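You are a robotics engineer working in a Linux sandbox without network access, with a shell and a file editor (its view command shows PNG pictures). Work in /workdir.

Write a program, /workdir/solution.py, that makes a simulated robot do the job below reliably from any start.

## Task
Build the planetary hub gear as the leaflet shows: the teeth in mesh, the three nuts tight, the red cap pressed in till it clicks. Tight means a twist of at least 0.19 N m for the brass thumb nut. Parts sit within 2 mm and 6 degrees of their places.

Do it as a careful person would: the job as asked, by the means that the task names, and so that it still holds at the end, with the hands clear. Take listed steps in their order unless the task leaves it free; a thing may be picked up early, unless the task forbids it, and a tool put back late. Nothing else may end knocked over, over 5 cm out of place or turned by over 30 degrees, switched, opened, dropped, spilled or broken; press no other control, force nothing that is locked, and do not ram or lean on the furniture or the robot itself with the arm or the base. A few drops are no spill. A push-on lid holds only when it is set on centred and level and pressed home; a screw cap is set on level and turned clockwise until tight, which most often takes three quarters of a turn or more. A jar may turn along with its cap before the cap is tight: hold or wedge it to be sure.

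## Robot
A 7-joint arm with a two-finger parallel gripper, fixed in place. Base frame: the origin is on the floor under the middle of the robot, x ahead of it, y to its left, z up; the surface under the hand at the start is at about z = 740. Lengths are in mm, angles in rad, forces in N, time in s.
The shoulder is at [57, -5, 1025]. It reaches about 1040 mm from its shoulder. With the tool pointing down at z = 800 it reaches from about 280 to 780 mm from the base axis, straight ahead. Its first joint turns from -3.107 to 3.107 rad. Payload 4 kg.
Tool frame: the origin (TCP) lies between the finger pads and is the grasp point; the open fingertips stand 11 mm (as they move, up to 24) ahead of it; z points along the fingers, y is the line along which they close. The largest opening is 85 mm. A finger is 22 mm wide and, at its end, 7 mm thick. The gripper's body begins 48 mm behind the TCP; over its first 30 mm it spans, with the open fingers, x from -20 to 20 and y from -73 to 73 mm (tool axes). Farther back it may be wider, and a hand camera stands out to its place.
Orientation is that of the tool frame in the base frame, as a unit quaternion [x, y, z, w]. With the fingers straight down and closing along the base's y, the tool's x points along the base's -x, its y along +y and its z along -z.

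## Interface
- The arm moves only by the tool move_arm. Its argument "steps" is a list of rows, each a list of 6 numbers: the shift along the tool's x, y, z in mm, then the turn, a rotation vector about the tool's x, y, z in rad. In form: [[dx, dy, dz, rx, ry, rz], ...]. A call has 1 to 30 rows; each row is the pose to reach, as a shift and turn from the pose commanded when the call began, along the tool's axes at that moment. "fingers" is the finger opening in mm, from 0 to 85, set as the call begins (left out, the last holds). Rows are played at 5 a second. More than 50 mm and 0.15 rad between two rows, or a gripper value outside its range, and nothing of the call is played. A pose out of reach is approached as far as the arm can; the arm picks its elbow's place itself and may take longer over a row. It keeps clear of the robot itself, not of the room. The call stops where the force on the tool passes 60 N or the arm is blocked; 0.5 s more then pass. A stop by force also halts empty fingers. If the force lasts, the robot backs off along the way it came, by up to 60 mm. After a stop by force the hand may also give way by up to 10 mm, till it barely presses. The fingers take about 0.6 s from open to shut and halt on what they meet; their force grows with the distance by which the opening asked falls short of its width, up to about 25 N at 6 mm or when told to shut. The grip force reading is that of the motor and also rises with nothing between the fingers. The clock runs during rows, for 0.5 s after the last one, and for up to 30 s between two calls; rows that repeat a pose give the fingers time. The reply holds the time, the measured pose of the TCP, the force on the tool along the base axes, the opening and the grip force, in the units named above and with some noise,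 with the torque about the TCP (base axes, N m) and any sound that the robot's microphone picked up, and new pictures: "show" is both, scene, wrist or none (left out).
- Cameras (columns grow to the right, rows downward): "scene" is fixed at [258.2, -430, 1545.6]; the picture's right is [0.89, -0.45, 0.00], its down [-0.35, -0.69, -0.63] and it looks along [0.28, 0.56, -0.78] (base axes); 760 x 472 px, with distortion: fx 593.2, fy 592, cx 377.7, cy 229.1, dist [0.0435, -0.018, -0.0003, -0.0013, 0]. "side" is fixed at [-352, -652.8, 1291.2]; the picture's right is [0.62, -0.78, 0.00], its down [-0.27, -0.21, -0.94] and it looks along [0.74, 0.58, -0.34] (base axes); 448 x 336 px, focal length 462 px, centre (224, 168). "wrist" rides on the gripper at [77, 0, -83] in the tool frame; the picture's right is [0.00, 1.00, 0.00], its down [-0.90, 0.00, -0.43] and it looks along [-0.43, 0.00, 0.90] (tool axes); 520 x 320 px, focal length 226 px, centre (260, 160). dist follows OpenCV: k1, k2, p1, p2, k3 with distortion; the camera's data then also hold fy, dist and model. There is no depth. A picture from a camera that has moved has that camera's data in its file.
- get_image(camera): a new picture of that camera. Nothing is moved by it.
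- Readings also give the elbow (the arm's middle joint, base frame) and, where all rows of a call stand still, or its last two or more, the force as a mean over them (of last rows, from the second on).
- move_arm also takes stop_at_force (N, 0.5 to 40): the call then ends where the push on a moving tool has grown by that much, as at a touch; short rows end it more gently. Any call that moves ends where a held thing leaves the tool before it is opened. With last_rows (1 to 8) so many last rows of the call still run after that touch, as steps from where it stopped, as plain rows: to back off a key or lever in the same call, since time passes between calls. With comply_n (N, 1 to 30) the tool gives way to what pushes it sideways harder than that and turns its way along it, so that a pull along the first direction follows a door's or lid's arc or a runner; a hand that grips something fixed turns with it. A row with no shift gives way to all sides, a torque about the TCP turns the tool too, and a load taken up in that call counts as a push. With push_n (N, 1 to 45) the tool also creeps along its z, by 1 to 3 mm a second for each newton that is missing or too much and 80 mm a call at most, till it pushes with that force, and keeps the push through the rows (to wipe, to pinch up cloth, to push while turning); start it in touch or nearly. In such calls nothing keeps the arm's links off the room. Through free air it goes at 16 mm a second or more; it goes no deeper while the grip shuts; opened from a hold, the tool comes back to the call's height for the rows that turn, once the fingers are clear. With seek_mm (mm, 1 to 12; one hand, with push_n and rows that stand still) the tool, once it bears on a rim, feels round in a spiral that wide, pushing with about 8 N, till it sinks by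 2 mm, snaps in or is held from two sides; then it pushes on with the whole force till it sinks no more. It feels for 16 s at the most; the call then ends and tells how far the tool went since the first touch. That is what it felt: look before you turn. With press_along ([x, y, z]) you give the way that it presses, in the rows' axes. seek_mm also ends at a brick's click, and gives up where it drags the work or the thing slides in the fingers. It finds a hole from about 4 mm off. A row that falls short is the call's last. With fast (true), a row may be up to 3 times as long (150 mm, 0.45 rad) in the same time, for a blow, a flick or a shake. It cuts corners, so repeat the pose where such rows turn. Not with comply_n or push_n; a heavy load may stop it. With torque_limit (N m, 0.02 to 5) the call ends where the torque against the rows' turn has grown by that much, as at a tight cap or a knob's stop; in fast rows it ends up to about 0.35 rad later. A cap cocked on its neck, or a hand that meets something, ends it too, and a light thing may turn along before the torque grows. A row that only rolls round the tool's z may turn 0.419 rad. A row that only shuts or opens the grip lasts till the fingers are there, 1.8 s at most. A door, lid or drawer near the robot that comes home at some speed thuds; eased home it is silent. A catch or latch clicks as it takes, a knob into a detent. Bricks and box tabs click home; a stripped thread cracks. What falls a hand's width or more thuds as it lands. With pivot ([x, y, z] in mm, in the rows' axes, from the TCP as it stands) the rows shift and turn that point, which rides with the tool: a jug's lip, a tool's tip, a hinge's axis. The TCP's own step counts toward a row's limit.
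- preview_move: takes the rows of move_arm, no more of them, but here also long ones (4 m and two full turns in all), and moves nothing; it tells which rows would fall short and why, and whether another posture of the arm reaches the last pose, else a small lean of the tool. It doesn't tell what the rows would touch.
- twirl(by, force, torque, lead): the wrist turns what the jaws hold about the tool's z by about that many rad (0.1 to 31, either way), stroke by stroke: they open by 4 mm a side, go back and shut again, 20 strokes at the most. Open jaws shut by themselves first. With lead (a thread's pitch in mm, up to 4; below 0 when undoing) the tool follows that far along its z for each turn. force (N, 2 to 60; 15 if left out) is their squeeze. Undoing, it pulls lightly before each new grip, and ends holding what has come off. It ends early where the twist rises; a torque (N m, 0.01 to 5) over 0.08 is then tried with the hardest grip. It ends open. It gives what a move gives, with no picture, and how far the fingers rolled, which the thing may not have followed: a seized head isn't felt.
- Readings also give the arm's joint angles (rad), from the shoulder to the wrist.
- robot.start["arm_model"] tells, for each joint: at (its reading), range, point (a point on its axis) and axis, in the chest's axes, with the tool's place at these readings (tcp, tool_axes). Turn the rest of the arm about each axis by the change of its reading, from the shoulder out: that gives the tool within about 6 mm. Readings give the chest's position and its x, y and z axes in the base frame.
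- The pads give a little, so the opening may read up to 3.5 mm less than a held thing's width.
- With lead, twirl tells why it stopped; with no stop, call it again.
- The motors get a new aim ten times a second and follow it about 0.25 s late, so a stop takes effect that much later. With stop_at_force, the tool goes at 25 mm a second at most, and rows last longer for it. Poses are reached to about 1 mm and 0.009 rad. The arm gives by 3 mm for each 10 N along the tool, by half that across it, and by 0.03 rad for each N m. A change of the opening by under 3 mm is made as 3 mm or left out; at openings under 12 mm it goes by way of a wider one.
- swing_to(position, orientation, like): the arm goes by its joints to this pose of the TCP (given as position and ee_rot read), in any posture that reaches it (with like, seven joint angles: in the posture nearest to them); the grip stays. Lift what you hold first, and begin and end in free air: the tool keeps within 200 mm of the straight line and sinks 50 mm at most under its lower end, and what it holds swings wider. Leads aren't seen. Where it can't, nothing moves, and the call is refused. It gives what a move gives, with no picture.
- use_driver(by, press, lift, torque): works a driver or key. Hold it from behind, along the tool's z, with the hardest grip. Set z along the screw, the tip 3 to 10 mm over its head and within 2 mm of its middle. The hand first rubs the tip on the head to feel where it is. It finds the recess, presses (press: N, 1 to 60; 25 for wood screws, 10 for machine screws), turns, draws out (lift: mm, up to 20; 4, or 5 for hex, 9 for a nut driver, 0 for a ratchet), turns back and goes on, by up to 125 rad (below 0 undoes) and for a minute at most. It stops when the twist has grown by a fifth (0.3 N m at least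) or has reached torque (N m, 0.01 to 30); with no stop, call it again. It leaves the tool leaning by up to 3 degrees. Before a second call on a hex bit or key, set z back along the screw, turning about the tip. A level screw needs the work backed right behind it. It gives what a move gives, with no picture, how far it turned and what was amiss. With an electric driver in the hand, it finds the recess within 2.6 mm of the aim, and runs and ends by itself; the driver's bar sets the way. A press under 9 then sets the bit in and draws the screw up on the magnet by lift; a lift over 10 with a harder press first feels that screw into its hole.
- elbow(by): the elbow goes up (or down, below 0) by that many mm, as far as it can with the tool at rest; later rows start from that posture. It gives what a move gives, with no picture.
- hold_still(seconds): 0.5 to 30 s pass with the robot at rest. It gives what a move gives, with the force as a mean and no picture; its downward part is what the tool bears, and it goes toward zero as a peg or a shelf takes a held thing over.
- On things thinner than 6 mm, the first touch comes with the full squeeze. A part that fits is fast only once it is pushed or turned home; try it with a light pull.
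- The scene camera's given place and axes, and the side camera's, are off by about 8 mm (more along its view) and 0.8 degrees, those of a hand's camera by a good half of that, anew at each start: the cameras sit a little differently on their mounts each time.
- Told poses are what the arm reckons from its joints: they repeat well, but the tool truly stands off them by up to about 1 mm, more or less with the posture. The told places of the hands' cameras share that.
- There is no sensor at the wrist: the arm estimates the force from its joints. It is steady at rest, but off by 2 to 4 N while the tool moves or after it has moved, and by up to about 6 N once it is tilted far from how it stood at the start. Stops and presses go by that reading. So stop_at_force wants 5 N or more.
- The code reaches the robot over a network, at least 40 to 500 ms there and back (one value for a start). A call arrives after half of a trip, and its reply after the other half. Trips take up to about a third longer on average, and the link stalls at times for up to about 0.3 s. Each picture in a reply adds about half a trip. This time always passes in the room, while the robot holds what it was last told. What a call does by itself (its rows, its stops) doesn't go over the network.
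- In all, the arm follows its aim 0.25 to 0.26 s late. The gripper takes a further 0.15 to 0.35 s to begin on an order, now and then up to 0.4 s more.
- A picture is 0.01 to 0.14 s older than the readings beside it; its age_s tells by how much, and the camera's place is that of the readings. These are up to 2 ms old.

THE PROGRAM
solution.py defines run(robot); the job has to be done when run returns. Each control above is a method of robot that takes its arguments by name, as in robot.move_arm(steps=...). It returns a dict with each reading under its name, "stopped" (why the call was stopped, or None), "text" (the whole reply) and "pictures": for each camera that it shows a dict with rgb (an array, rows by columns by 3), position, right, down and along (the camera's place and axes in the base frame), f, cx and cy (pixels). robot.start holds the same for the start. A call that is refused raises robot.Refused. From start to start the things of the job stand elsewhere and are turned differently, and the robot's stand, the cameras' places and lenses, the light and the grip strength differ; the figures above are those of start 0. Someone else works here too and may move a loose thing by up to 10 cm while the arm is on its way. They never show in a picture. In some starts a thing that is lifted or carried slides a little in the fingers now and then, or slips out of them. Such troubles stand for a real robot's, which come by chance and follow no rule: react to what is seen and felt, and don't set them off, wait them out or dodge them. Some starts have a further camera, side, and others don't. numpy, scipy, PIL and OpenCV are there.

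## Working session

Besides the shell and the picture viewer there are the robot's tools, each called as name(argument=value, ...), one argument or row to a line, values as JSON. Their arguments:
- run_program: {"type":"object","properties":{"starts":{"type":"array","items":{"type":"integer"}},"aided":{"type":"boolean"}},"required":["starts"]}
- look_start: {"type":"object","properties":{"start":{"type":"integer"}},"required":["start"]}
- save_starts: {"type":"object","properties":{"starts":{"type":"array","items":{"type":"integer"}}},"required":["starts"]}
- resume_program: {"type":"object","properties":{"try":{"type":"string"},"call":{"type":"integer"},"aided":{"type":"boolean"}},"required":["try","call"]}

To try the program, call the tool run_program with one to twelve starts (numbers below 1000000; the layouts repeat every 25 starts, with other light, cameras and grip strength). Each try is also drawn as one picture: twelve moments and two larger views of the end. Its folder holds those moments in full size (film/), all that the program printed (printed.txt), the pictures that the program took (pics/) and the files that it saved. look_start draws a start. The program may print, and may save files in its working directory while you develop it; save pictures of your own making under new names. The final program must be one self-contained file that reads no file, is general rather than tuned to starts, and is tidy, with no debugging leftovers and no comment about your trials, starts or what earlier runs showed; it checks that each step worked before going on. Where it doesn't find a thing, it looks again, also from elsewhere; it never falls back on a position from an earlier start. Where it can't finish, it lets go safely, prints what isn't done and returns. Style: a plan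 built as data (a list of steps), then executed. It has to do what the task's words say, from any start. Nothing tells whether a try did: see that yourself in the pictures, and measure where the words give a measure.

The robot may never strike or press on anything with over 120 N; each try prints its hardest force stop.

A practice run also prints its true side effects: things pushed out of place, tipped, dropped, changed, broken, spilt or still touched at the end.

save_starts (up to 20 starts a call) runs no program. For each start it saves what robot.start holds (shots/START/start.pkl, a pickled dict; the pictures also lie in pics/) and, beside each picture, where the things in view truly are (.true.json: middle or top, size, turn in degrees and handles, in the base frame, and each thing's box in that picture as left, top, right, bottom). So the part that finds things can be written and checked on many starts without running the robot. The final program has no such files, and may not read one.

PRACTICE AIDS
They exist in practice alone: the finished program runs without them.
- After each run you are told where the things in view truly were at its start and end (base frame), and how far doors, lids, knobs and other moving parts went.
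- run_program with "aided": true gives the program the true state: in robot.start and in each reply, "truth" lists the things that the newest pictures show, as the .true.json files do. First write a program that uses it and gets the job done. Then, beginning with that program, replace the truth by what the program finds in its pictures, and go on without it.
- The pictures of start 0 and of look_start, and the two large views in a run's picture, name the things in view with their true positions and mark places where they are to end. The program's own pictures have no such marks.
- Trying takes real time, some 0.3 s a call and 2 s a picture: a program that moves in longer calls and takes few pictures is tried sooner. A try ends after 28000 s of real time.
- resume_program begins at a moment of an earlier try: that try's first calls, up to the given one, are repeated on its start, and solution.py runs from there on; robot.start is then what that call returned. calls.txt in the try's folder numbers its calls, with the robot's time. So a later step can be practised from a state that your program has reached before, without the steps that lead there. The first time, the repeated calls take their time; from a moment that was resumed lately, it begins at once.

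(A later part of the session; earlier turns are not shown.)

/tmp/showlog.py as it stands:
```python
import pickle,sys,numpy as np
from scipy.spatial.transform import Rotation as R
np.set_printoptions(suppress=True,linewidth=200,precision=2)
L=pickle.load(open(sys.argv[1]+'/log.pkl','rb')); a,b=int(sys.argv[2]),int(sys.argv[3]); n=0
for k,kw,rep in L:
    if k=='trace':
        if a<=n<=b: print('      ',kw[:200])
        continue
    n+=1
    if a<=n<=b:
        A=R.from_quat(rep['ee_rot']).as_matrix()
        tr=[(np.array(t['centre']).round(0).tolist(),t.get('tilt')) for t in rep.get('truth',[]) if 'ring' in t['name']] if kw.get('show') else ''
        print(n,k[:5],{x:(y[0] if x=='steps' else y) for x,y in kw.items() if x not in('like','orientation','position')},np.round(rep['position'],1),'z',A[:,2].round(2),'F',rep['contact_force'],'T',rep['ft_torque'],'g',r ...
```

```bash
cd /workdir; python3 /tmp/showlog.py runs/039_start422 38 106 J| cut -c1-330
```

```text
38 move_ {'steps': 18, 'stop_at_force': 6.0} [600.2 335.4 803.1] z [-0. -0. -1.] F [2.2, -0.3, 1.3] T [-0.03, 0.05, 0.12] g 0.0 stopped in row 17: the force on the tool  ('J', array([ 0.5 ,  1.01, -0.14,  1.02,  0.13,  1.12, -0.07]))
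       [38] touched 0.0
       [38] calib [-0.832  2.71  -5.651 -0.002 -0.002 -0.007] [600.433 336.519   0.003] 740.0 0.08 [4.   5.   0.03]
       [38] stock nut2.3@449,282 planet2.0@374,205 cap2.0@528,-73 washer2.0@526,48 washer1.9@525,94 nut2.2@655,88 nut2.2@664,-17 ring2.2@697,494 washer2.0@526,140 planet2.0@452,124 pin1.9@420,473 pin1.9@439,
       [38] STEP lay the ring gear on the carrier t 82.8 cpu 5.9
39 move_ {'steps': 7, 'fingers': 22} [668.7 490.2 833.3] z [ 0.29  0.04 -0.96] F [1.7, -0.2, -0.7] T [0.33, 0.11, 0.08] g 21.8   ('J', array([ 0.75,  1.21,  0.05,  0.51,  0.13,  1.18, -0.63]))
40 move_ {'steps': 1, 'show': 'wrist'} [668.9 489.9 833.7] z [ 0.29  0.05 -0.96] F [1.7, -0.3, -0.5] T [0.25, 0.03, -0.03] g 21.8  [] ('J', array([ 0.75,  1.2 ,  0.05,  0.51,  0.13,  1.18, -0.63]))
       [40] measure ring [700.03 508.05  -0.05] [ 3.  13.9] 1.0 0.86
41 move_ {'steps': 8, 'fingers': 24} [729.5 460.6 790.5] z [ 0.34  0.27 -0.9 ] F [1.6, -0.3, -0.8] T [0.13, 0.03, 0.29] g 24.8   ('J', array([ 0.54,  1.18, -0.16,  0.79,  0.15,  0.73,  0.01]))
42 move_ {'steps': 8, 'stop_at_force': 8.0} [729.8 461.1 767.1] z [ 0.34  0.27 -0.9 ] F [1.3, 0.9, -0.1] T [0.0, -0.02, 0.11] g 24.8   ('J', array([ 0.54,  1.21, -0.15,  0.79,  0.15,  0.7 ,  0.01]))
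43 move_ {'steps': 1, 'fingers': 0} [729.4 461.1 768.1] z [ 0.34  0.27 -0.9 ] F [-0.1, 0.4, 0.2] T [0.15, -0.04, 0.12] g 12.9   ('J', array([ 0.54,  1.21, -0.16,  0.79,  0.15,  0.7 ,  0.03]))
44 move_ {'steps': 1, 'show': 'wrist'} [729.5 461.1 768.1] z [ 0.34  0.27 -0.9 ] F [0.3, 0.7, 0.0] T [0.05, -0.09, 0.06] g 12.9  [] ('J', array([ 0.54,  1.21, -0.16,  0.79,  0.15,  0.7 ,  0.03]))
       [44] swivel [ 0.56 -0.01  0.27] 0.92
       [44] grip ring [ -1.68 -55.12  19.66] 12.9 21.0 [0.3, 0.7, 0.0] -0.0 0.45 0.45
45 move_ {'steps': 4, 'stop_at_force': np.float64(15.0)} [729.4 461.  784.9] z [ 0.34  0.27 -0.9 ] F [1.3, 0.9, -5.8] T [0.05, -0.12, 0.02] g 13.7   ('J', array([ 0.54,  1.18, -0.16,  0.79,  0.15,  0.72,  0.02]))
46 move_ {'steps': 22} [401.9 348.1 813.6] z [ 0.28  0.34 -0.9 ] F [2.0, 1.2, -5.0] T [-0.38, -0.28, 0.2] g 13.7   ('J', array([ 0.7 ,  0.57, -0.09,  2.15,  0.22, -0.03, -0.09]))
47 move_ {'steps': 3} [370.1 310.2 800.7] z [ 0.27  0.35 -0.9 ] F [2.5, 1.2, -3.5] T [-0.12, 0.23, 0.07] g 13.3   ('J', array([ 0.67,  0.56, -0.07,  2.32,  0.24, -0.19, -0.06]))
48 move_ {'steps': 2} [370.1 310.7 782.6] z [ 0.26  0.35 -0.9 ] F [1.5, -0.7, -1.1] T [0.22, 0.05, 0.08] g 12.9   ('J', array([ 0.68,  0.62, -0.06,  2.33,  0.24, -0.26, -0.04]))
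49 move_ {'steps': 14, 'stop_at_force': 6.0} [369.6 310.3 781.5] z [ 0.26  0.35 -0.9 ] F [1.6, 0.6, -3.3] T [0.23, -0.06, 0.29] g 12.9 stopped in row 4: the force on the tool   ('J', array([ 0.68,  0.62, -0.06,  2.33,  0.24, -0.25, -0.04]))
       [49] put down ring [330. 350.] 13.4 0.0 0.45 True
50 move_ {'steps': 1, 'fingers': 18.0} [369.7 310.5 781.8] z [ 0.27  0.34 -0.9 ] F [1.3, 0.6, -1.1] T [0.16, -0.08, 0.17] g 18.5   ('J', array([ 0.7 ,  0.62, -0.04,  2.33,  0.22, -0.26, -0.04]))
51 move_ {'steps': 4} [370.  311.  805.4] z [ 0.27  0.34 -0.9 ] F [0.8, 1.8, 0.1] T [0.02, 0.11, -0.19] g 18.5   ('J', array([ 0.67,  0.55, -0.08,  2.31,  0.24, -0.17, -0.05]))
52 move_ {'steps': 2} [370.4 310.6 830. ] z [ 0.27  0.34 -0.9 ] F [1.4, 0.5, -0.5] T [-0.04, -0.03, 0.0] g 18.5   ('J', array([ 0.64,  0.47, -0.12,  2.29,  0.24, -0.07, -0.06]))
53 move_ {'steps': 5, 'fingers': 20} [369.6 310.7 980.3] z [ 0.26  0.34 -0.9 ] F [1.6, 0.1, -0.3] T [0.31, 0.04, -0.1] g 18.5   ('J', array([ 0.23,  0.16, -0.56,  2.06,  0.03,  0.51,  0.13]))
54 swing {} [ 356.8  297.8 1000.3] z [ 0.  0. -1.] F [2.1, 0.2, -0.2] T [0.1, 0.09, 0.12] g 18.5   ('J', array([ 0.78,  0.31, -0.  ,  1.64,  0.  ,  1.19,  0.  ]))
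55 move_ {'steps': 5, 'fingers': 22} [304.7 317.5 832.4] z [-0. -0. -1.] F [1.8, 1.0, 0.4] T [-0.03, 0.11, -0.02] g 22.6   ('J', array([ 0.87,  0.52, -0.06,  1.96,  0.05,  0.67, -0.05]))
56 move_ {'steps': 1, 'show': 'wrist'} [305.  317.5 832.7] z [-0. -0. -1.] F [1.7, 0.9, 0.3] T [-0.01, 0.1, -0.02] g 22.6  [] ('J', array([ 0.87,  0.52, -0.06,  1.96,  0.04,  0.67, -0.04]))
       [56] measure ring [326.32 354.13  -0.02] [-3.7  4.1] 0.49 0.45
57 move_ {'steps': 2, 'fingers': 22} [315.  329.9 858.1] z [-0. -0. -1.] F [1.9, 0.3, 0.8] T [0.29, 0.09, -0.13] g 22.6   ('J', array([ 0.87,  0.5 , -0.06,  1.88,  0.04,  0.77, -0.04]))
58 move_ {'steps': 1, 'show': 'wrist'} [314.9 329.9 857.6] z [-0. -0. -1.] F [1.8, 0.3, 0.8] T [0.3, 0.07, -0.13] g 22.6  [] ('J', array([ 0.87,  0.5 , -0.06,  1.88,  0.04,  0.76, -0.04]))
       [58] measure ring [334.   349.3   -0.04] [ 4.  -0.7] 0.33 0.34
59 move_ {'steps': 3, 'fingers': 0} [241.7 367.8 874.4] z [ 0. -0. -1.] F [1.1, 0.7, -0.3] T [-0.05, -0.02, 0.15] g 0.0   ('J', array([ 1.05,  0.46, -0.08,  1.88,  0.05,  0.8 , -0.24]))
60 move_ {'steps': 1, 'show': 'wrist'} [242.1 367.5 874.1] z [-0. -0. -1.] F [1.2, 0.6, -0.2] T [-0.04, -0.01, 0.14] g 0.0  [] ('J', array([ 1.05,  0.46, -0.08,  1.88,  0.05,  0.8 , -0.24]))
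61 move_ {'steps': 3, 'fingers': 0} [324.2 341.6 873.7] z [-0. -0. -1.] F [0.7, -0.4, 0.5] T [0.16, -0.15, 0.15] g 0.0   ('J', array([ 0.86,  0.5 , -0.07,  1.81,  0.04,  0.84, -0.04]))
62 move_ {'steps': 1, 'show': 'wrist'} [323.8 341.7 873.9] z [-0. -0. -1.] F [0.6, -0.4, 0.5] T [0.17, -0.16, 0.15] g 0.0  [] ('J', array([ 0.86,  0.5 , -0.07,  1.81,  0.04,  0.83, -0.04]))
63 move_ {'steps': 3, 'fingers': 0} [368.5 268.9 874.4] z [-0.  0. -1.] F [1.3, -0.2, 0.7] T [0.11, 0.0, 0.12] g 0.0   ('J', array([ 0.66,  0.46, -0.07,  1.89,  0.04,  0.8 ,  0.16]))
64 move_ {'steps': 1, 'show': 'wrist'} [368.4 269.2 874.3] z [-0.  0. -1.] F [1.0, 0.2, 0.6] T [0.07, -0.03, 0.13] g 0.0  [] ('J', array([ 0.66,  0.46, -0.07,  1.89,  0.04,  0.8 ,  0.16]))
       [64] LOCATE ring 1.43 [330. 350.] [330.  351.2  15.5] [-0.04 -0.08  1.  ] None
65 move_ {'steps': 4, 'fingers': 22} [305.2 319.  832.3] z [-0.  0. -1.] F [1.0, 0.9, 0.7] T [-0.07, -0.05, 0.12] g 21.8   ('J', array([ 0.86,  0.52, -0.07,  1.96,  0.05,  0.66, -0.05]))
66 move_ {'steps': 1, 'show': 'wrist'} [306.  319.5 833.2] z [-0.  0. -1.] F [0.9, 0.7, 0.3] T [-0.02, -0.04, 0.07] g 21.8  [] ('J', array([ 0.86,  0.52, -0.07,  1.96,  0.05,  0.66, -0.05]))
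       [66] measure ring [326.52 353.83  -0.02] [-3.5  2.6] 0.38 0.47
67 move_ {'steps': 2, 'fingers': 22} [314.  331.2 858.3] z [-0.  0. -1.] F [0.7, 0.5, -0.3] T [-0.07, 0.03, 0.07] g 21.8   ('J', array([ 0.88,  0.5 , -0.04,  1.88,  0.03,  0.76, -0.03]))
68 move_ {'steps': 1, 'show': 'wrist'} [314.1 331.  857.8] z [-0.  0. -1.] F [0.7, 0.4, -0.4] T [-0.07, 0.03, 0.07] g 21.8  [] ('J', array([ 0.88,  0.5 , -0.04,  1.88,  0.03,  0.76, -0.03]))
       [68] measure ring [334.02 349.06  -0.04] [ 4.  -2.2] 0.32 0.4
69 move_ {'steps': 5, 'fingers': 24} [374.5 317.6 787.9] z [-0.  0. -1.] F [0.6, 0.2, 2.1] T [-0.03, 0.02, 0.12] g 24.8   ('J', array([ 0.76,  0.68, -0.04,  1.84,  0.04,  0.62,  0.1 ]))
70 move_ {'steps': 9, 'stop_at_force': 8.0} [374.3 318.  763.9] z [-0.  0. -1.] F [-0.7, -0.7, 6.6] T [-0.08, 0.04, 0.05] g 24.8   ('J', array([ 0.76,  0.73, -0.04,  1.85,  0.04,  0.56,  0.09]))
71 move_ {'steps': 1, 'fingers': 0} [374.8 318.9 764.4] z [-0.    0.01 -1.  ] F [1.1, 0.9, 6.4] T [0.13, 0.21, 0.09] g 12.6   ('J', array([ 0.76,  0.73, -0.04,  1.85,  0.04,  0.56,  0.09]))
       [71] grip ring [ -1.72 -55.14  15.24] 12.6 20.4 [1.1, 0.9, 6.4] 0.0 0.0 0.0
72 move_ {'steps': 5, 'stop_at_force': np.float64(21.4)} [374.4 317.1 783.4] z [ 0.01 -0.   -1.  ] F [1.3, -0.9, -5.1] T [-0.09, -0.23, 0.12] g 12.6   ('J', array([ 0.77,  0.68, -0.03,  1.85,  0.05,  0.6 ,  0.08]))
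73 move_ {'steps': 13} [342.  530.9 797.2] z [ 0.  0. -1.] F [1.4, -0.4, -5.4] T [-0.03, -0.35, 0.14] g 12.6   ('J', array([ 1.03,  0.93, -0.09,  1.21,  0.09,  1.  ,  0.04]))
74 move_ {'steps': 2} [343.  530.5 782.1] z [-0.  0. -1.] F [1.7, -1.2, 2.4] T [-0.09, 0.03, 0.1] g 12.6   ('J', array([ 1.03,  0.95, -0.09,  1.22,  0.09,  0.97,  0.03]))
75 move_ {'steps': 1} [343.  530.5 782.1] z [-0.  0. -1.] F [2.3, -0.7, 2.5] T [-0.08, 0.05, 0.09] g 12.6   ('J', array([ 1.03,  0.95, -0.09,  1.22,  0.09,  0.97,  0.03]))
       [75] reaim [1.  0.4 3. ] 0.007 [2.3, -0.7, 2.5]
76 move_ {'steps': 1} [343.  530.6 782.1] z [ 0.  0. -1.] F [3.1, -1.3, 7.1] T [0.11, 0.04, -0.02] g 12.6   ('J', array([ 1.03,  0.96, -0.09,  1.22,  0.09,  0.97,  0.04]))
77 move_ {'steps': 1} [343.  530.6 782.1] z [ 0.  0. -1.] F [3.1, -1.3, 7.2] T [0.11, 0.05, -0.01] g 12.6   ('J', array([ 1.03,  0.96, -0.09,  1.22,  0.09,  0.97,  0.04]))
       [77] reaim [1.  0.5 3. ] 0.0 [3.1, -1.3, 7.2]
78 move_ {'steps': 1} [343.1 530.6 782.1] z [-0.  0. -1.] F [3.3, -1.7, 11.2] T [0.09, 0.13, 0.0] g 12.6   ('J', array([ 1.03,  0.96, -0.09,  1.22,  0.09,  0.97,  0.04]))
79 move_ {'steps': 1} [343.  530.6 782.1] z [-0.  0. -1.] F [3.3, -1.7, 11.3] T [0.07, 0.13, 0.0] g 12.6   ('J', array([ 1.03,  0.95, -0.09,  1.22,  0.09,  0.97,  0.04]))
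       [79] reaim [1.  0.5 3. ] 0.003 [3.3, -1.7, 11.3]
       [79] TROUBLE the hand does not get to its place
80 move_ {'steps': 4, 'stop_at_force': np.float64(26.3)} [340.5 529.3 792.4] z [ 0.   -0.01 -1.  ] F [0.6, -0.3, -5.1] T [-0.11, -0.28, 0.02] g 12.6   ('J', array([ 1.04,  0.94, -0.09,  1.22,  0.09,  1.  ,  0.04]))
81 move_ {'steps': 1, 'fingers': 0} [340.6 529.5 792.9] z [ 0.   -0.01 -1.  ] F [0.4, -0.4, -5.1] T [-0.1, -0.29, 0.01] g 12.6   ('J', array([ 1.04,  0.94, -0.09,  1.22,  0.1 ,  1.  ,  0.04]))
82 move_ {'steps': 9} [343.5 555.1 811.6] z [-0.    0.03 -1.  ] F [-3.4, -12.9, 52.4] T [-0.39, 0.34, 0.34] g 12.6   ('J', array([ 1.04,  0.95, -0.11,  1.12,  0.09,  1.05,  0.05]))
83 move_ {'steps': 1} [343.8 555.6 811.6] z [-0.    0.03 -1.  ] F [-3.0, -11.4, 51.6] T [-0.37, 0.34, 0.35] g 12.6   ('J', array([ 1.04,  0.96, -0.11,  1.12,  0.09,  1.05,  0.05]))
       [83] TROUBLE something is in the hand's way
84 move_ {'steps': 4, 'stop_at_force': np.float64(40.0)} [343.  555.2 811.9] z [ 0.    0.02 -1.  ] F [0.9, -2.5, 25.0] T [-0.22, -0.08, 0.07] g 12.6   ('J', array([ 1.05,  0.95, -0.1 ,  1.11,  0.09,  1.06,  0.04]))
85 move_ {'steps': 1, 'fingers': 0} [342.1 554.7 811.9] z [ 0.    0.02 -1.  ] F [-0.2, -3.1, 25.0] T [-0.23, -0.05, 0.05] g 12.6   ('J', array([ 1.05,  0.95, -0.11,  1.11,  0.09,  1.06,  0.04]))
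86 move_ {'steps': 7} [342.5 555.5 811.5] z [-0.    0.03 -1.  ] F [-2.2, -12.4, 52.7] T [0.01, 0.6, 0.17] g 12.6   ('J', array([ 1.04,  0.96, -0.12,  1.12,  0.09,  1.05,  0.05]))
87 move_ {'steps': 1} [342.5 556.2 811.5] z [-0.    0.03 -1.  ] F [-1.7, -11.2, 52.1] T [0.03, 0.6, 0.18] g 12.6   ('J', array([ 1.04,  0.96, -0.12,  1.12,  0.09,  1.05,  0.05]))
       [87] TROUBLE something is in the hand's way
88 move_ {'steps': 4, 'stop_at_force': np.float64(40.0)} [342.  555.3 811.8] z [ 0.    0.02 -1.  ] F [2.1, -1.8, 24.2] T [0.21, 0.11, -0.01] g 12.6   ('J', array([ 1.05,  0.95, -0.11,  1.12,  0.1 ,  1.06,  0.04]))
89 move_ {'steps': 1, 'fingers': 0} [341.  555.2 811.8] z [ 0.    0.02 -1.  ] F [1.2, -2.3, 24.4] T [0.21, 0.11, 0.0] g 12.6   ('J', array([ 1.05,  0.95, -0.11,  1.12,  0.1 ,  1.06,  0.04]))
90 move_ {'steps': 7} [339.8 555.4 784.6] z [ 0.01  0.01 -1.  ] F [-0.2, 0.8, 15.4] T [0.05, -0.1, 0.0] g 11.1   ('J', array([ 1.07,  0.99, -0.07,  1.13,  0.08,  1.02,  0.04]))
91 move_ {'steps': 1} [340.1 555.4 784.6] z [ 0.01  0.01 -1.  ] F [0.1, 0.8, 15.5] T [0.14, -0.15, -0.04] g 11.1   ('J', array([ 1.07,  0.99, -0.08,  1.13,  0.08,  1.02,  0.04]))
       [91] reaim [-2.1  4.6  5.5] 0.02 [0.1, 0.8, 15.5]
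92 move_ {'steps': 1} [341.9 552.2 782.6] z [ 0.    0.01 -1.  ] F [-0.8, 2.0, 19.1] T [0.07, -0.14, -0.09] g 11.5   ('J', array([ 1.06,  0.99, -0.08,  1.14,  0.07,  1.01,  0.04]))
93 move_ {'steps': 1} [341.9 552.2 782.5] z [ 0.    0.01 -1.  ] F [-0.8, 2.0, 19.0] T [0.06, -0.13, -0.09] g 11.5   ('J', array([ 1.06,  0.99, -0.08,  1.14,  0.07,  1.01,  0.04]))
94 move_ {'steps': 4, 'stop_at_force': np.float64(34.0)} [341.3 544.9 783.6] z [-0.   -0.02 -1.  ] F [1.0, -0.1, -3.4] T [0.06, -0.17, 0.05] g 11.5   ('J', array([ 1.06,  0.99, -0.08,  1.14,  0.08,  1.04,  0.04]))
95 move_ {'steps': 1, 'fingers': 0} [341.6 545.  784.3] z [-0.   -0.01 -1.  ] F [0.9, 0.1, -3.4] T [0.04, -0.14, 0.06] g 11.5   ('J', array([ 1.06,  0.99, -0.08,  1.14,  0.08,  1.04,  0.04]))
96 move_ {'steps': 7} [343.1 548.3 782.4] z [-0.01  0.   -1.  ] F [-0.4, -3.2, 20.5] T [-0.22, -0.19, 0.07] g 12.6   ('J', array([ 1.05,  0.99, -0.08,  1.14,  0.08,  1.01,  0.05]))
97 move_ {'steps': 1} [343.1 548.3 782.3] z [-0.01  0.   -1.  ] F [-0.4, -3.1, 20.4] T [-0.25, -0.21, 0.08] g 12.6   ('J', array([ 1.05,  0.99, -0.08,  1.14,  0.08,  1.02,  0.05]))
98 move_ {'steps': 4, 'stop_at_force': 6.0} [343.1 548.3 782.5] z [-0.01  0.   -1.  ] F [1.7, -0.1, -1.6] T [-0.15, 0.11, 0.01] g 12.6 stopped in row 3: the force on the tool   ('J', array([ 1.05,  0.99, -0.09,  1.14,  0.07,  1.02,  0.05]))
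99 move_ {'steps': 1, 'fingers': 17.5} [343.2 548.7 782.3] z [-0.   -0.01 -1.  ] F [2.1, 0.8, 1.2] T [-0.1, 0.21, 0.02] g 18.1   ('J', array([ 1.06,  0.99, -0.08,  1.13,  0.08,  1.03,  0.04]))
100 move_ {'steps': 4} [343.6 548.2 805.1] z [-0.  0. -1.] F [0.7, -0.8, -0.9] T [-0.06, 0.0, 0.06] g 18.9   ('J', array([ 1.05,  0.96, -0.09,  1.13,  0.08,  1.06,  0.04]))
101 move_ {'steps': 1} [343.5 548.3 805.2] z [-0.  0. -1.] F [1.1, -0.7, -0.6] T [-0.02, 0.03, 0.04] g 18.9   ('J', array([ 1.05,  0.96, -0.09,  1.13,  0.08,  1.06,  0.05]))
       [101] reaim [ 1.3 -2.5 -1.3] 0.013 [1.1, -0.7, -0.6]
102 move_ {'steps': 1} [341.1 551.1 806.9] z [ 0. -0. -1.] F [0.2, -1.5, -0.9] T [0.22, -0.13, 0.03] g 18.5   ('J', array([ 1.06,  0.96, -0.08,  1.11,  0.08,  1.07,  0.04]))
103 move_ {'steps': 4, 'stop_at_force': np.float64(15.0)} [342.3 550.8 827.5] z [ 0. -0. -1.] F [0.0, 0.3, 0.9] T [0.14, -0.01, -0.04] g 18.1   ('J', array([ 1.06,  0.93, -0.09,  1.1 ,  0.08,  1.11,  0.05]))
104 move_ {'steps': 1, 'fingers': 20} [342.2 550.7 827.3] z [ 0. -0. -1.] F [0.0, 0.3, 0.9] T [0.14, -0.02, -0.03] g 20.7   ('J', array([ 1.06,  0.93, -0.09,  1.1 ,  0.08,  1.11,  0.05]))
105 move_ {'steps': 2} [342.8 551.2 850.9] z [ 0. -0. -1.] F [1.3, -0.5, 0.0] T [0.13, -0.02, -0.03] g 20.7   ('J', array([ 1.06,  0.91, -0.09,  1.07,  0.08,  1.16,  0.05]))
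106 move_ {'steps': 5} [278.6 426.6 909.6] z [-0.  0. -1.] F [1.3, 0.5, -0.1] T [-0.01, 0.23, 0.1] g 20.7   ('J', array([ 1.01,  0.54, -0.12,  1.6 ,  0.07,  1.  ,  0.03]))
```

```bash
cd /workdir; python3 /tmp/showlog.py runs/039_start418 21 123 | cut -c1-230
```

```text
21 move_ {'steps': 1, 'show': 'wrist'} [ 694.9 -128.3  956.7] z [ 0.65 -0.13 -0.75] F [0.3, -0.7, 0.1] T [-0.07, 0.12, 0.02] g 19.7  [] 
       [21] stock carrier2.0@689,293
22 move_ {'steps': 11} [654.3 276.  830.2] z [-0.    0.01 -1.  ] F [0.2, -1.0, -0.5] T [-0.1, -0.04, 0.1] g 19.7   
23 move_ {'steps': 1, 'show': 'wrist'} [653.6 277.  830.1] z [-0.  0. -1.] F [0.3, -0.6, 0.0] T [-0.14, -0.03, 0.07] g 19.7  [] 
24 move_ {'steps': 3} [636.6 336.6 863.4] z [-0.  0. -1.] F [0.2, -0.6, -0.3] T [-0.06, 0.05, 0.06] g 19.7   
25 move_ {'steps': 1, 'show': 'wrist'} [636.2 336.  864.1] z [-0.    0.01 -1.  ] F [0.6, 0.3, -1.4] T [-0.18, 0.05, 0.06] g 19.7  [] 
26 move_ {'steps': 4} [687.5 227.3 864.1] z [ 0. -0. -1.] F [0.3, -1.2, 1.5] T [0.05, 0.04, 0.07] g 19.7   
27 move_ {'steps': 1, 'show': 'wrist'} [687.5 227.6 864.4] z [ 0. -0. -1.] F [0.9, -1.6, 1.5] T [0.15, 0.15, 0.07] g 19.7  [] 
28 move_ {'steps': 14} [702.6 267.3 830.5] z [-0. -0. -1.] F [-0.8, -0.4, 0.7] T [-0.04, -0.22, 0.12] g 19.7   
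29 move_ {'steps': 1, 'show': 'wrist'} [702.7 267.5 830.8] z [-0. -0. -1.] F [-0.9, -0.3, 0.7] T [-0.06, -0.22, 0.14] g 19.7  [] 
30 move_ {'steps': 3} [693.6 285.9 903.3] z [-0. -0. -1.] F [-0.4, -0.7, -0.4] T [-0.04, -0.1, 0.05] g 19.7   
31 move_ {'steps': 1, 'show': 'wrist'} [693.7 285.9 904.6] z [-0. -0. -1.] F [0.4, -0.3, -1.7] T [-0.07, 0.02, 0.04] g 19.7  [] 
32 move_ {'steps': 22} [686.2 301.2 904.4] z [ 0. -0. -1.] F [-0.1, -1.9, -1.4] T [0.09, -0.08, 0.13] g 19.7   
33 move_ {'steps': 4} [685.1 303.8 904.3] z [ 0.  0. -1.] F [1.1, 0.6, 0.1] T [-0.28, 0.05, 0.19] g 19.7   
34 move_ {'steps': 1, 'show': 'wrist'} [685.3 303.3 903.9] z [ 0.  0. -1.] F [1.2, 0.7, -0.2] T [-0.3, 0.11, 0.21] g 19.7  [] 
35 move_ {'steps': 3} [677.3 321.7 830.1] z [ 0. -0. -1.] F [1.0, 0.7, 0.4] T [-0.24, 0.08, -0.03] g 19.7   
36 move_ {'steps': 1, 'show': 'wrist'} [677.4 321.7 830.1] z [ 0.  0. -1.] F [0.9, 0.8, 0.3] T [-0.24, 0.06, -0.04] g 19.7  [] 
37 move_ {'steps': 16, 'fingers': 0.0} [691.2 292.1 814.6] z [ 0.   -0.01 -1.  ] F [-0.3, -2.1, 0.1] T [0.05, -0.02, 0.06] g 0.0   
38 move_ {'steps': 18, 'stop_at_force': 6.0} [690.3 291.9 803.1] z [-0.  0. -1.] F [0.7, -1.0, 1.4] T [0.03, 0.11, 0.03] g 0.0 stopped in row 18: the force on the tool  
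       [38] touched 0.0
       [38] calib [ 3.17  -0.506  3.447  0.004 -0.01   0.005] [690.798 291.993   1.194] 740.0 0.077 [4.   4.   0.07]
       [38] stock planet2.0@607,169 planet2.1@536,-158 nut2.0@458,-21 washer1.9@535,80 sun2.4@383,136 washer2.3@527,217 nut2.1@607,-21 cap2.0@738,164 washer1.7@532,126 ring2.0@652,450 washer2.0@529,172 pin1.
39 move_ {'steps': 18, 'fingers': 20} [691.  292.1 808.9] z [ 0. -0. -1.] F [0.0, -1.3, 0.6] T [0.05, -0.08, 0.02] g 20.1   
40 move_ {'steps': 1} [691.3 292.2 803.6] z [ 0. -0. -1.] F [1.1, -1.3, 0.4] T [0.07, 0.13, 0.04] g 20.1   
41 move_ {'steps': 5, 'stop_at_force': 8.0} [690.8 291.3 783.3] z [-0. -0. -1.] F [0.7, -1.9, 1.7] T [0.09, 0.05, 0.13] g 20.1   
42 move_ {'steps': 1, 'fingers': 0} [691.  291.4 783.8] z [ 0. -0. -1.] F [0.8, -1.6, 1.8] T [0.08, -0.01, 0.11] g 9.9   
43 move_ {'steps': 16} [664.8 280.2 784.3] z [ 0.01  0.   -1.  ] F [4.3, 0.6, -0.2] T [0.05, 0.04, 0.03] g 9.9   
       [43] dragged [-27.8 -12.9] [-26.  -11.8   0.2] [4.3, 0.6, -0.2] 9.9
44 move_ {'steps': 1, 'fingers': 22} [662.8 279.1 784.6] z [-0. -0. -1.] F [-0.4, -0.1, 0.1] T [-0.11, -0.07, 0.14] g 21.8   
45 move_ {'steps': 17} [628.2 262.9 830.2] z [ 0.  0. -1.] F [-0.1, -0.8, 0.5] T [-0.04, -0.02, 0.05] g 21.8   
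46 move_ {'steps': 1, 'show': 'wrist'} [628.3 263.2 829.7] z [ 0.  0. -1.] F [-0.5, -0.7, 0.1] T [-0.07, -0.09, 0.04] g 21.8  [] 
       [46] carrier at [664.97 280.58   1.25]
       [46] STEP lay the ring gear on the carrier t 94.0 cpu 5.9
47 move_ {'steps': 8, 'fingers': 22} [605.3 457.5 833.1] z [-0. -0. -1.] F [1.3, -0.9, 0.6] T [0.01, 0.18, 0.16] g 21.8   
48 move_ {'steps': 1, 'show': 'wrist'} [605.5 457.2 833.1] z [-0.  0. -1.] F [1.1, -1.1, 0.6] T [0.06, 0.13, 0.16] g 21.8  [] 
       [48] measure ring [657.81 450.35  -0.07] [5.9 0.5] 1.0 0.92
49 move_ {'steps': 6} [624.4 406.3 787.6] z [-0. -0. -1.] F [0.2, -1.6, 0.8] T [0.0, -0.06, 0.07] g 21.8   
50 move_ {'steps': 8, 'stop_at_force': 8.0} [624.  406.  765.6] z [-0. -0. -1.] F [1.4, -1.6, 0.9] T [0.03, 0.3, 0.17] g 21.8   
51 move_ {'steps': 1, 'fingers': 0} [624.  406.  765.5] z [-0. -0. -1.] F [0.7, -1.7, 0.6] T [0.0, 0.2, 0.23] g 12.9   
52 move_ {'steps': 1, 'show': 'wrist'} [623.9 406.  765.5] z [-0. -0. -1.] F [0.5, -1.6, 0.5] T [-0.02, 0.2, 0.26] g 12.9  [] 
       [52] swivel [-0.46  0.03  0.  ] 0.96
       [52] grip ring [ -0.59 -55.85  15.86] 12.9 22.2 [0.5, -1.6, 0.5] -1.3 0.0 0.0
53 move_ {'steps': 4, 'stop_at_force': np.float64(15.5)} [623.4 405.7 782.9] z [ 0. -0. -1.] F [-0.6, -1.9, -4.5] T [-0.06, 0.03, 0.13] g 12.2   
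54 move_ {'steps': 14} [603.5 238.1 831.4] z [-0.  0. -1.] F [-1.3, -2.7, -5.8] T [-0.08, -0.26, 0.1] g 12.2   
55 move_ {'steps': 1} [603.5 237.8 830.9] z [-0.  0. -1.] F [-0.3, -1.5, -5.0] T [-0.19, -0.16, 0.2] g 12.2   
56 move_ {'steps': 1, 'show': 'wrist'} [603.5 237.8 830.9] z [-0.  0. -1.] F [-0.3, -1.5, -4.9] T [-0.21, -0.16, 0.2] g 12.2  [] 
       [56] carrier [-0.071  0.242  0.001] 1.0
57 move_ {'steps': 9} [696.8 235.1 795.4] z [-0.  0. -1.] F [1.4, -1.4, -2.9] T [-0.13, -0.04, 0.08] g 12.2   
58 move_ {'steps': 13, 'stop_at_force': 7.0} [697.4 235.4 780.3] z [-0.01  0.01 -1.  ] F [-0.3, -0.9, 3.7] T [-0.21, 0.23, 0.03] g 11.9   
       [58] lowered ring 2.66 [0.61 0.13] [-0.3, -0.9, 3.7]
59 move_ {'steps': 1, 'push_n': 10, 'seek_mm': 2.5, 'press_along': [0.003, 0.009, 1.0]} [698.5 229.1 778.1] z [-0.    0.02 -1.  ] F [-1.4, -0.7, 2.8] T [-0.29, 0.09, 0.25] g 11.9   
       [59] seek [698.5 229.1 778.1] [-1.4, -0.7, 2.8] , 1.0]]
60 move_ {'steps': 1} [698.5 229.1 778.1] z [-0.    0.03 -1.  ] F [-0.7, -0.9, -1.7] T [-0.19, -0.01, 0.24] g 11.9   
61 move_ {'steps': 2, 'stop_at_force': 7.0} [698.4 230.2 778.7] z [ 0.    0.02 -1.  ] F [0.0, -1.3, 3.3] T [-0.02, 0.36, 0.28] g 12.2   
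       [61] lowered ring 0.35 [ 1.61 -5.07] [0.0, -1.3, 3.3]
62 move_ {'steps': 1, 'fingers': 18.0} [699.1 229.4 778.1] z [ 0.    0.02 -1.  ] F [2.1, -3.1, -0.7] T [-0.06, 0.15, 0.24] g 18.0   
63 move_ {'steps': 4} [697.5 231.  799.5] z [ 0.01  0.01 -1.  ] F [1.6, -1.1, 0.0] T [0.07, 0.21, 0.13] g 18.0   
64 move_ {'steps': 1} [697.6 230.9 799.6] z [ 0.01  0.01 -1.  ] F [1.7, -1.2, 0.1] T [0.09, 0.2, 0.11] g 18.0   
       [64] reaim [-0.9  1.8 -0.5] 0.007 [1.7, -1.2, 0.1]
65 move_ {'steps': 1} [699.3 228.7 799.8] z [ 0.01  0.01 -1.  ] F [1.6, 0.3, -0.5] T [-0.17, 0.21, 0.16] g 18.0   
66 move_ {'steps': 5} [644.4 267.  830.1] z [ 0.01  0.   -1.  ] F [0.8, -2.0, 0.9] T [0.15, 0.12, 0.15] g 18.0   
67 move_ {'steps': 1, 'show': 'wrist'} [644.3 267.  830. ] z [ 0.01  0.   -1.  ] F [0.8, -2.0, 1.0] T [0.14, 0.14, 0.16] g 18.0  [] 
       [67] carrier [0.676 1.524 0.008] 0.96
       [67] seat ring 0 [5.09 2.57] 0.52 0.31
68 move_ {'steps': 2} [620.2 251.3 830. ] z [ 0. -0. -1.] F [0.5, -1.0, -1.2] T [0.04, 0.07, 0.06] g 18.0   
69 move_ {'steps': 1, 'show': 'wrist'} [620.3 251.6 829.5] z [ 0. -0. -1.] F [0.0, -1.2, -1.3] T [0.05, -0.02, 0.07] g 18.0  [] 
       [69] carrier [-0.151 -0.246  0.001] 0.92
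       [69] seat ring 0 [2.52 1.13] 0.47 0.21
70 move_ {'steps': 3} [664.8 281.9 829.9] z [ 0. -0. -1.] F [0.1, -1.9, 1.5] T [0.15, 0.01, 0.12] g 18.0   
71 move_ {'steps': 1, 'show': 'wrist'} [665.  281.9 829.7] z [ 0. -0. -1.] F [0.0, -1.9, 1.9] T [0.13, 0.02, 0.13] g 18.0  [] 
       [71] carrier [0.257 0.2   0.   ] 0.89
       [71] seat ring 0 [-1.42  0.6 ] 0.14 0.38
       [71] TROUBLE the ring does not sit in its place
72 move_ {'steps': 4, 'stop_at_force': np.float64(16.9)} [665.1 282.6 850.1] z [ 0. -0. -1.] F [0.4, -0.6, -0.2] T [0.07, 0.02, 0.14] g 18.0   
       [72] STEP lay the ring gear on the carrier t 149.2 cpu 6.5
73 move_ {'steps': 2} [643.9 268.2 829.3] z [ 0. -0. -1.] F [1.0, -1.7, 1.6] T [0.15, 0.11, 0.05] g 18.0   
74 move_ {'steps': 1, 'show': 'wrist'} [644.3 268.3 829.7] z [ 0. -0. -1.] F [1.2, -1.3, 1.6] T [0.12, 0.12, 0.06] g 18.0  [] 
       [74] carrier [-0.112 -0.067 -0.001] 0.96
       [74] seat ring 0 [5.15 2.63] 0.53 0.33
75 move_ {'steps': 2} [619.6 250.9 829.7] z [ 0. -0. -1.] F [0.0, -0.9, -0.2] T [0.0, -0.03, 0.15] g 18.0   
76 move_ {'steps': 1, 'show': 'wrist'} [619.8 251.2 829.6] z [ 0. -0. -1.] F [0.1, -0.9, -0.4] T [0.01, -0.01, 0.16] g 18.0  [] 
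       [76] carrier [ 0.085 -0.109  0.   ] 0.95
       [76] seat ring 0 [2.33 1.17] 0.5 0.21
77 move_ {'steps': 3} [665.3 282.  830. ] z [ 0. -0. -1.] F [-0.5, -2.1, -0.6] T [0.2, -0.02, 0.16] g 18.0   
78 move_ {'steps': 1, 'show': 'wrist'} [665.4 282.  830.3] z [ 0. -0. -1.] F [-1.1, -2.5, -0.9] T [0.24, -0.2, 0.16] g 18.0  [] 
       [78] carrier [0.077 0.033 0.001] 0.87
       [78] seat ring 0 [-1.49  0.79] 0.15 0.37
79 move_ {'steps': 4, 'fingers': 0} [597.8 331.4 874.6] z [ 0. -0. -1.] F [0.1, 0.4, -0.6] T [-0.17, -0.03, 0.06] g 0.0   
80 move_ {'steps': 1, 'show': 'wrist'} [598.  331.2 874.4] z [-0. -0. -1.] F [0.0, 0.4, -0.5] T [-0.17, -0.03, 0.06] g 0.0  [] 
81 move_ {'steps': 3, 'fingers': 0} [658.1 270.5 874.1] z [-0. -0. -1.] F [0.4, -1.1, 0.0] T [0.07, -0.03, 0.17] g 0.0   
82 move_ {'steps': 1, 'show': 'wrist'} [657.9 270.7 874.2] z [-0. -0. -1.] F [0.3, -1.1, -0.2] T [0.06, -0.02, 0.18] g 0.0  [] 
83 move_ {'steps': 3, 'fingers': 0} [663.9 185.1 874.2] z [ 0.  0. -1.] F [-1.5, -0.5, -0.9] T [-0.07, -0.16, 0.16] g 0.0   
84 move_ {'steps': 1, 'show': 'wrist'} [663.1 185.7 873.7] z [-0.  0. -1.] F [-1.7, -1.3, -0.1] T [0.07, -0.21, 0.13] g 0.0  [] 
       [84] LOCATE ring 1.32 [667. 275.] [668.3 277.3  24.5] [-0.04 -0.08  1.  ] None
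85 move_ {'steps': 11, 'fingers': 24} [707.8 237.3 806.6] z [ 0.39  0.56 -0.73] F [1.3, 0.4, -0.3] T [-0.18, 0.05, 0.11] g 24.1   
86 move_ {'steps': 12, 'stop_at_force': 8.0} [708.  236.7 780.4] z [ 0.39  0.56 -0.73] F [1.0, -0.3, 1.3] T [-0.18, 0.15, 0.16] g 24.1 stopped in row 12: the force on the tool  
87 move_ {'steps': 1, 'fingers': 0} [708.1 236.9 780.8] z [ 0.4   0.56 -0.73] F [2.0, 0.2, 1.0] T [-0.03, 0.04, 0.18] g 12.2   
       [87] grip ring [ -7.89 -55.74  22.71] 12.2 22.0 [2.0, 0.2, 1.0] 0.52 0.75 0.75
88 move_ {'steps': 3, 'stop_at_force': np.float64(16.0)} [707.6 236.5 793.5] z [ 0.41  0.55 -0.73] F [1.2, -1.1, -7.4] T [-0.02, -0.24, 0.18] g 12.2   
89 move_ {'steps': 22} [391.3 411.7 804.3] z [ 0.37  0.57 -0.73] F [2.2, -0.9, -7.3] T [0.05, -0.07, 0.33] g 12.2   
90 move_ {'steps': 2} [391.7 412.1 785.7] z [ 0.37  0.57 -0.73] F [3.1, 0.2, -6.3] T [-0.13, 0.07, 0.23] g 12.2   
91 move_ {'steps': 14, 'stop_at_force': 6.0} [391.1 411.7 768.7] z [ 0.37  0.57 -0.73] F [1.7, -1.2, -4.1] T [0.18, -0.12, 0.34] g 12.2 stopped in row 14: the force on the tool  
       [91] put down ring [350. 450.] -3.1 0.0 0.75 True
92 move_ {'steps': 1, 'fingers': 18.0} [391.3 411.7 768.9] z [ 0.37  0.57 -0.73] F [1.0, -2.0, -1.0] T [0.23, 0.1, 0.36] g 18.4   
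93 move_ {'steps': 4} [391.7 412.2 793.2] z [ 0.37  0.57 -0.73] F [3.0, 0.1, -2.0] T [0.07, 0.2, 0.3] g 18.4   
94 move_ {'steps': 2} [391.4 411.7 830.1] z [ 0.37  0.57 -0.73] F [1.1, 0.1, -1.8] T [0.03, -0.02, 0.11] g 18.4   
95 move_ {'steps': 5, 'fingers': 20} [361.2 374.6 980.4] z [ 0.37  0.57 -0.73] F [0.9, -0.9, -3.4] T [0.33, -0.03, 0.14] g 21.1   
96 swing {} [ 323.7  327.2 1000.1] z [ 0.  0. -1.] F [1.5, 0.7, -0.6] T [-0.12, 0.22, -0.01] g 21.1   
97 move_ {'steps': 6, 'fingers': 22} [327.1 415.8 832.8] z [-0.   -0.01 -1.  ] F [0.5, 0.5, 2.5] T [-0.34, 0.08, 0.16] g 21.1   
98 move_ {'steps': 1, 'show': 'wrist'} [327.2 415.5 833. ] z [-0.   -0.01 -1.  ] F [0.5, 0.4, 2.5] T [-0.33, 0.08, 0.17] g 21.1  [] 
       [98] measure ring [350.82 450.65  -0.04] [0.8 0.7] 1.0 0.91
99 move_ {'steps': 5} [303.3 480.2 787.7] z [-0. -0. -1.] F [1.7, -1.0, -0.1] T [-0.01, 0.28, 0.19] g 21.1   
100 move_ {'steps': 8, 'stop_at_force': 8.0} [303.9 480.8 765.1] z [-0. -0. -1.] F [0.0, -2.0, 2.3] T [0.13, -0.02, 0.09] g 21.1   
101 move_ {'steps': 1, 'fingers': 0} [303.8 480.8 765.1] z [-0. -0. -1.] F [-0.6, -1.6, 2.7] T [0.13, -0.01, 0.2] g 12.2   
102 move_ {'steps': 1, 'show': 'wrist'} [303.8 480.8 765.1] z [-0. -0. -1.] F [-0.6, -1.6, 2.6] T [0.17, -0.02, 0.11] g 12.2  [] 
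       [102] swivel [ 0.02  0.03 -0.  ] 0.91
       [102] grip ring [ 0.15 55.9  15.55] 12.2 21.9 [-0.6, -1.6, 2.6] 0.0 0.0 0.0
103 move_ {'steps': 4, 'stop_at_force': np.float64(17.6)} [303.9 481.2 783.2] z [-0.  0. -1.] F [2.0, -2.0, -5.5] T [0.31, 0.5, 0.12] g 12.2   
104 move_ {'steps': 22} [450.  250.7 795.8] z [-0.01 -0.   -1.  ] F [-0.1, -1.0, -3.8] T [-0.09, 0.3, 0.12] g 12.2   
105 move_ {'steps': 13} [682.2 208.8 830.7] z [ 0.  0. -1.] F [1.5, -1.6, -2.8] T [0.12, 0.53, 0.06] g 12.2   
106 move_ {'steps': 1} [681.9 208.6 830.8] z [ 0.  0. -1.] F [1.5, -1.7, -3.1] T [0.12, 0.53, 0.05] g 12.2   
107 move_ {'steps': 1, 'show': 'wrist'} [681.9 208.7 830.7] z [ 0.  0. -1.] F [1.5, -1.7, -3.0] T [0.11, 0.52, 0.06] g 12.2  [] 
       [107] carrier [-0.087  0.211 -0.001] 1.0
108 move_ {'steps': 9} [611.1 269.5 795.1] z [-0. -0. -1.] F [-0.9, 0.2, -4.8] T [-0.24, 0.23, 0.14] g 12.2   
109 move_ {'steps': 13, 'stop_at_force': 7.0} [611.6 269.5 779.4] z [ 0.  0. -1.] F [0.9, -1.0, -1.9] T [-0.11, 0.29, 0.06] g 12.2 stopped in row 13: the force on the tool  
       [109] lowered ring 2.04 [ 0.07 -0.09] [0.9, -1.0, -1.9]
110 move_ {'steps': 1, 'fingers': 18.0} [611.7 269.4 779.5] z [ 0.  0. -1.] F [0.7, -0.4, 0.3] T [-0.18, 0.12, 0.08] g 18.4   
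111 move_ {'steps': 4} [611.8 270.2 803.5] z [ 0.  0. -1.] F [0.6, -0.3, -1.9] T [-0.12, 0.07, 0.0] g 18.4   
112 move_ {'steps': 5} [671.6 257.4 829.8] z [-0.  0. -1.] F [0.0, -0.8, 0.5] T [-0.02, 0.01, 0.12] g 18.4   
113 move_ {'steps': 1, 'show': 'wrist'} [671.2 257.5 829.9] z [ 0.  0. -1.] F [0.9, -1.3, 1.0] T [-0.01, 0.09, 0.11] g 18.4  [] 
       [113] carrier [-0.001 -0.013 -0.002] 0.88
       [113] seat ring 0 [ 0.16 -0.27] 0.62 0.93
114 move_ {'steps': 5, 'fingers': 0.0} [613.2 258.1 801.2] z [-0.   -0.01 -1.  ] F [-0.6, 0.1, 0.9] T [-0.12, 0.08, 0.21] g 0.0   
115 move_ {'steps': 12, 'stop_at_force': 6.0} [614.3 258.3 794.9] z [ 0. -0. -1.] F [1.1, -1.2, 0.8] T [-0.09, 0.3, 0.25] g 0.0 stopped in row 12: the force on the tool  
       [115] touched -0.4
116 move_ {'steps': 13, 'fingers': 0.0} [712.8 249.4 800.5] z [-0. -0. -1.] F [-1.2, 0.3, -1.2] T [-0.17, -0.15, 0.18] g 0.0   
117 move_ {'steps': 12, 'stop_at_force': 6.0} [712.7 249.5 795.1] z [ 0.  0. -1.] F [-0.3, 0.1, 0.3] T [-0.24, 0.03, 0.15] g 0.0 stopped in row 12: the force on the tool  
       [117] touched -0.2
118 move_ {'steps': 13, 'fingers': 0.0} [670.  339.6 800.6] z [-0.  0. -1.] F [0.9, -1.3, 0.2] T [-0.05, 0.19, 0.03] g 0.0   
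119 move_ {'steps': 12, 'stop_at_force': 6.0} [670.6 339.  794.9] z [-0.  0. -1.] F [-0.6, -1.6, 0.2] T [-0.01, -0.02, 0.03] g 0.0 stopped in row 12: the force on the tool  
       [119] touched -0.4
120 move_ {'steps': 4, 'stop_at_force': np.float64(15.2)} [670.8 338.9 815.1] z [-0.  0. -1.] F [0.9, -0.1, -2.0] T [-0.28, 0.15, 0.0] g 0.0   
121 move_ {'steps': 1, 'fingers': 20} [671.  339.1 815.5] z [-0.  0. -1.] F [0.7, -1.3, -1.4] T [-0.08, 0.1, 0.02] g 20.1   
122 move_ {'steps': 2} [670.3 338.6 850.3] z [-0.  0. -1.] F [2.2, -2.1, -1.4] T [0.18, 0.43, 0.11] g 20.1   
123 move_ {'steps': 7} [479.  233.9 910. ] z [ 0.  0. -1.] F [0.0, 0.4, -1.0] T [-0.23, 0.07, 0.06] g 20.1   
```

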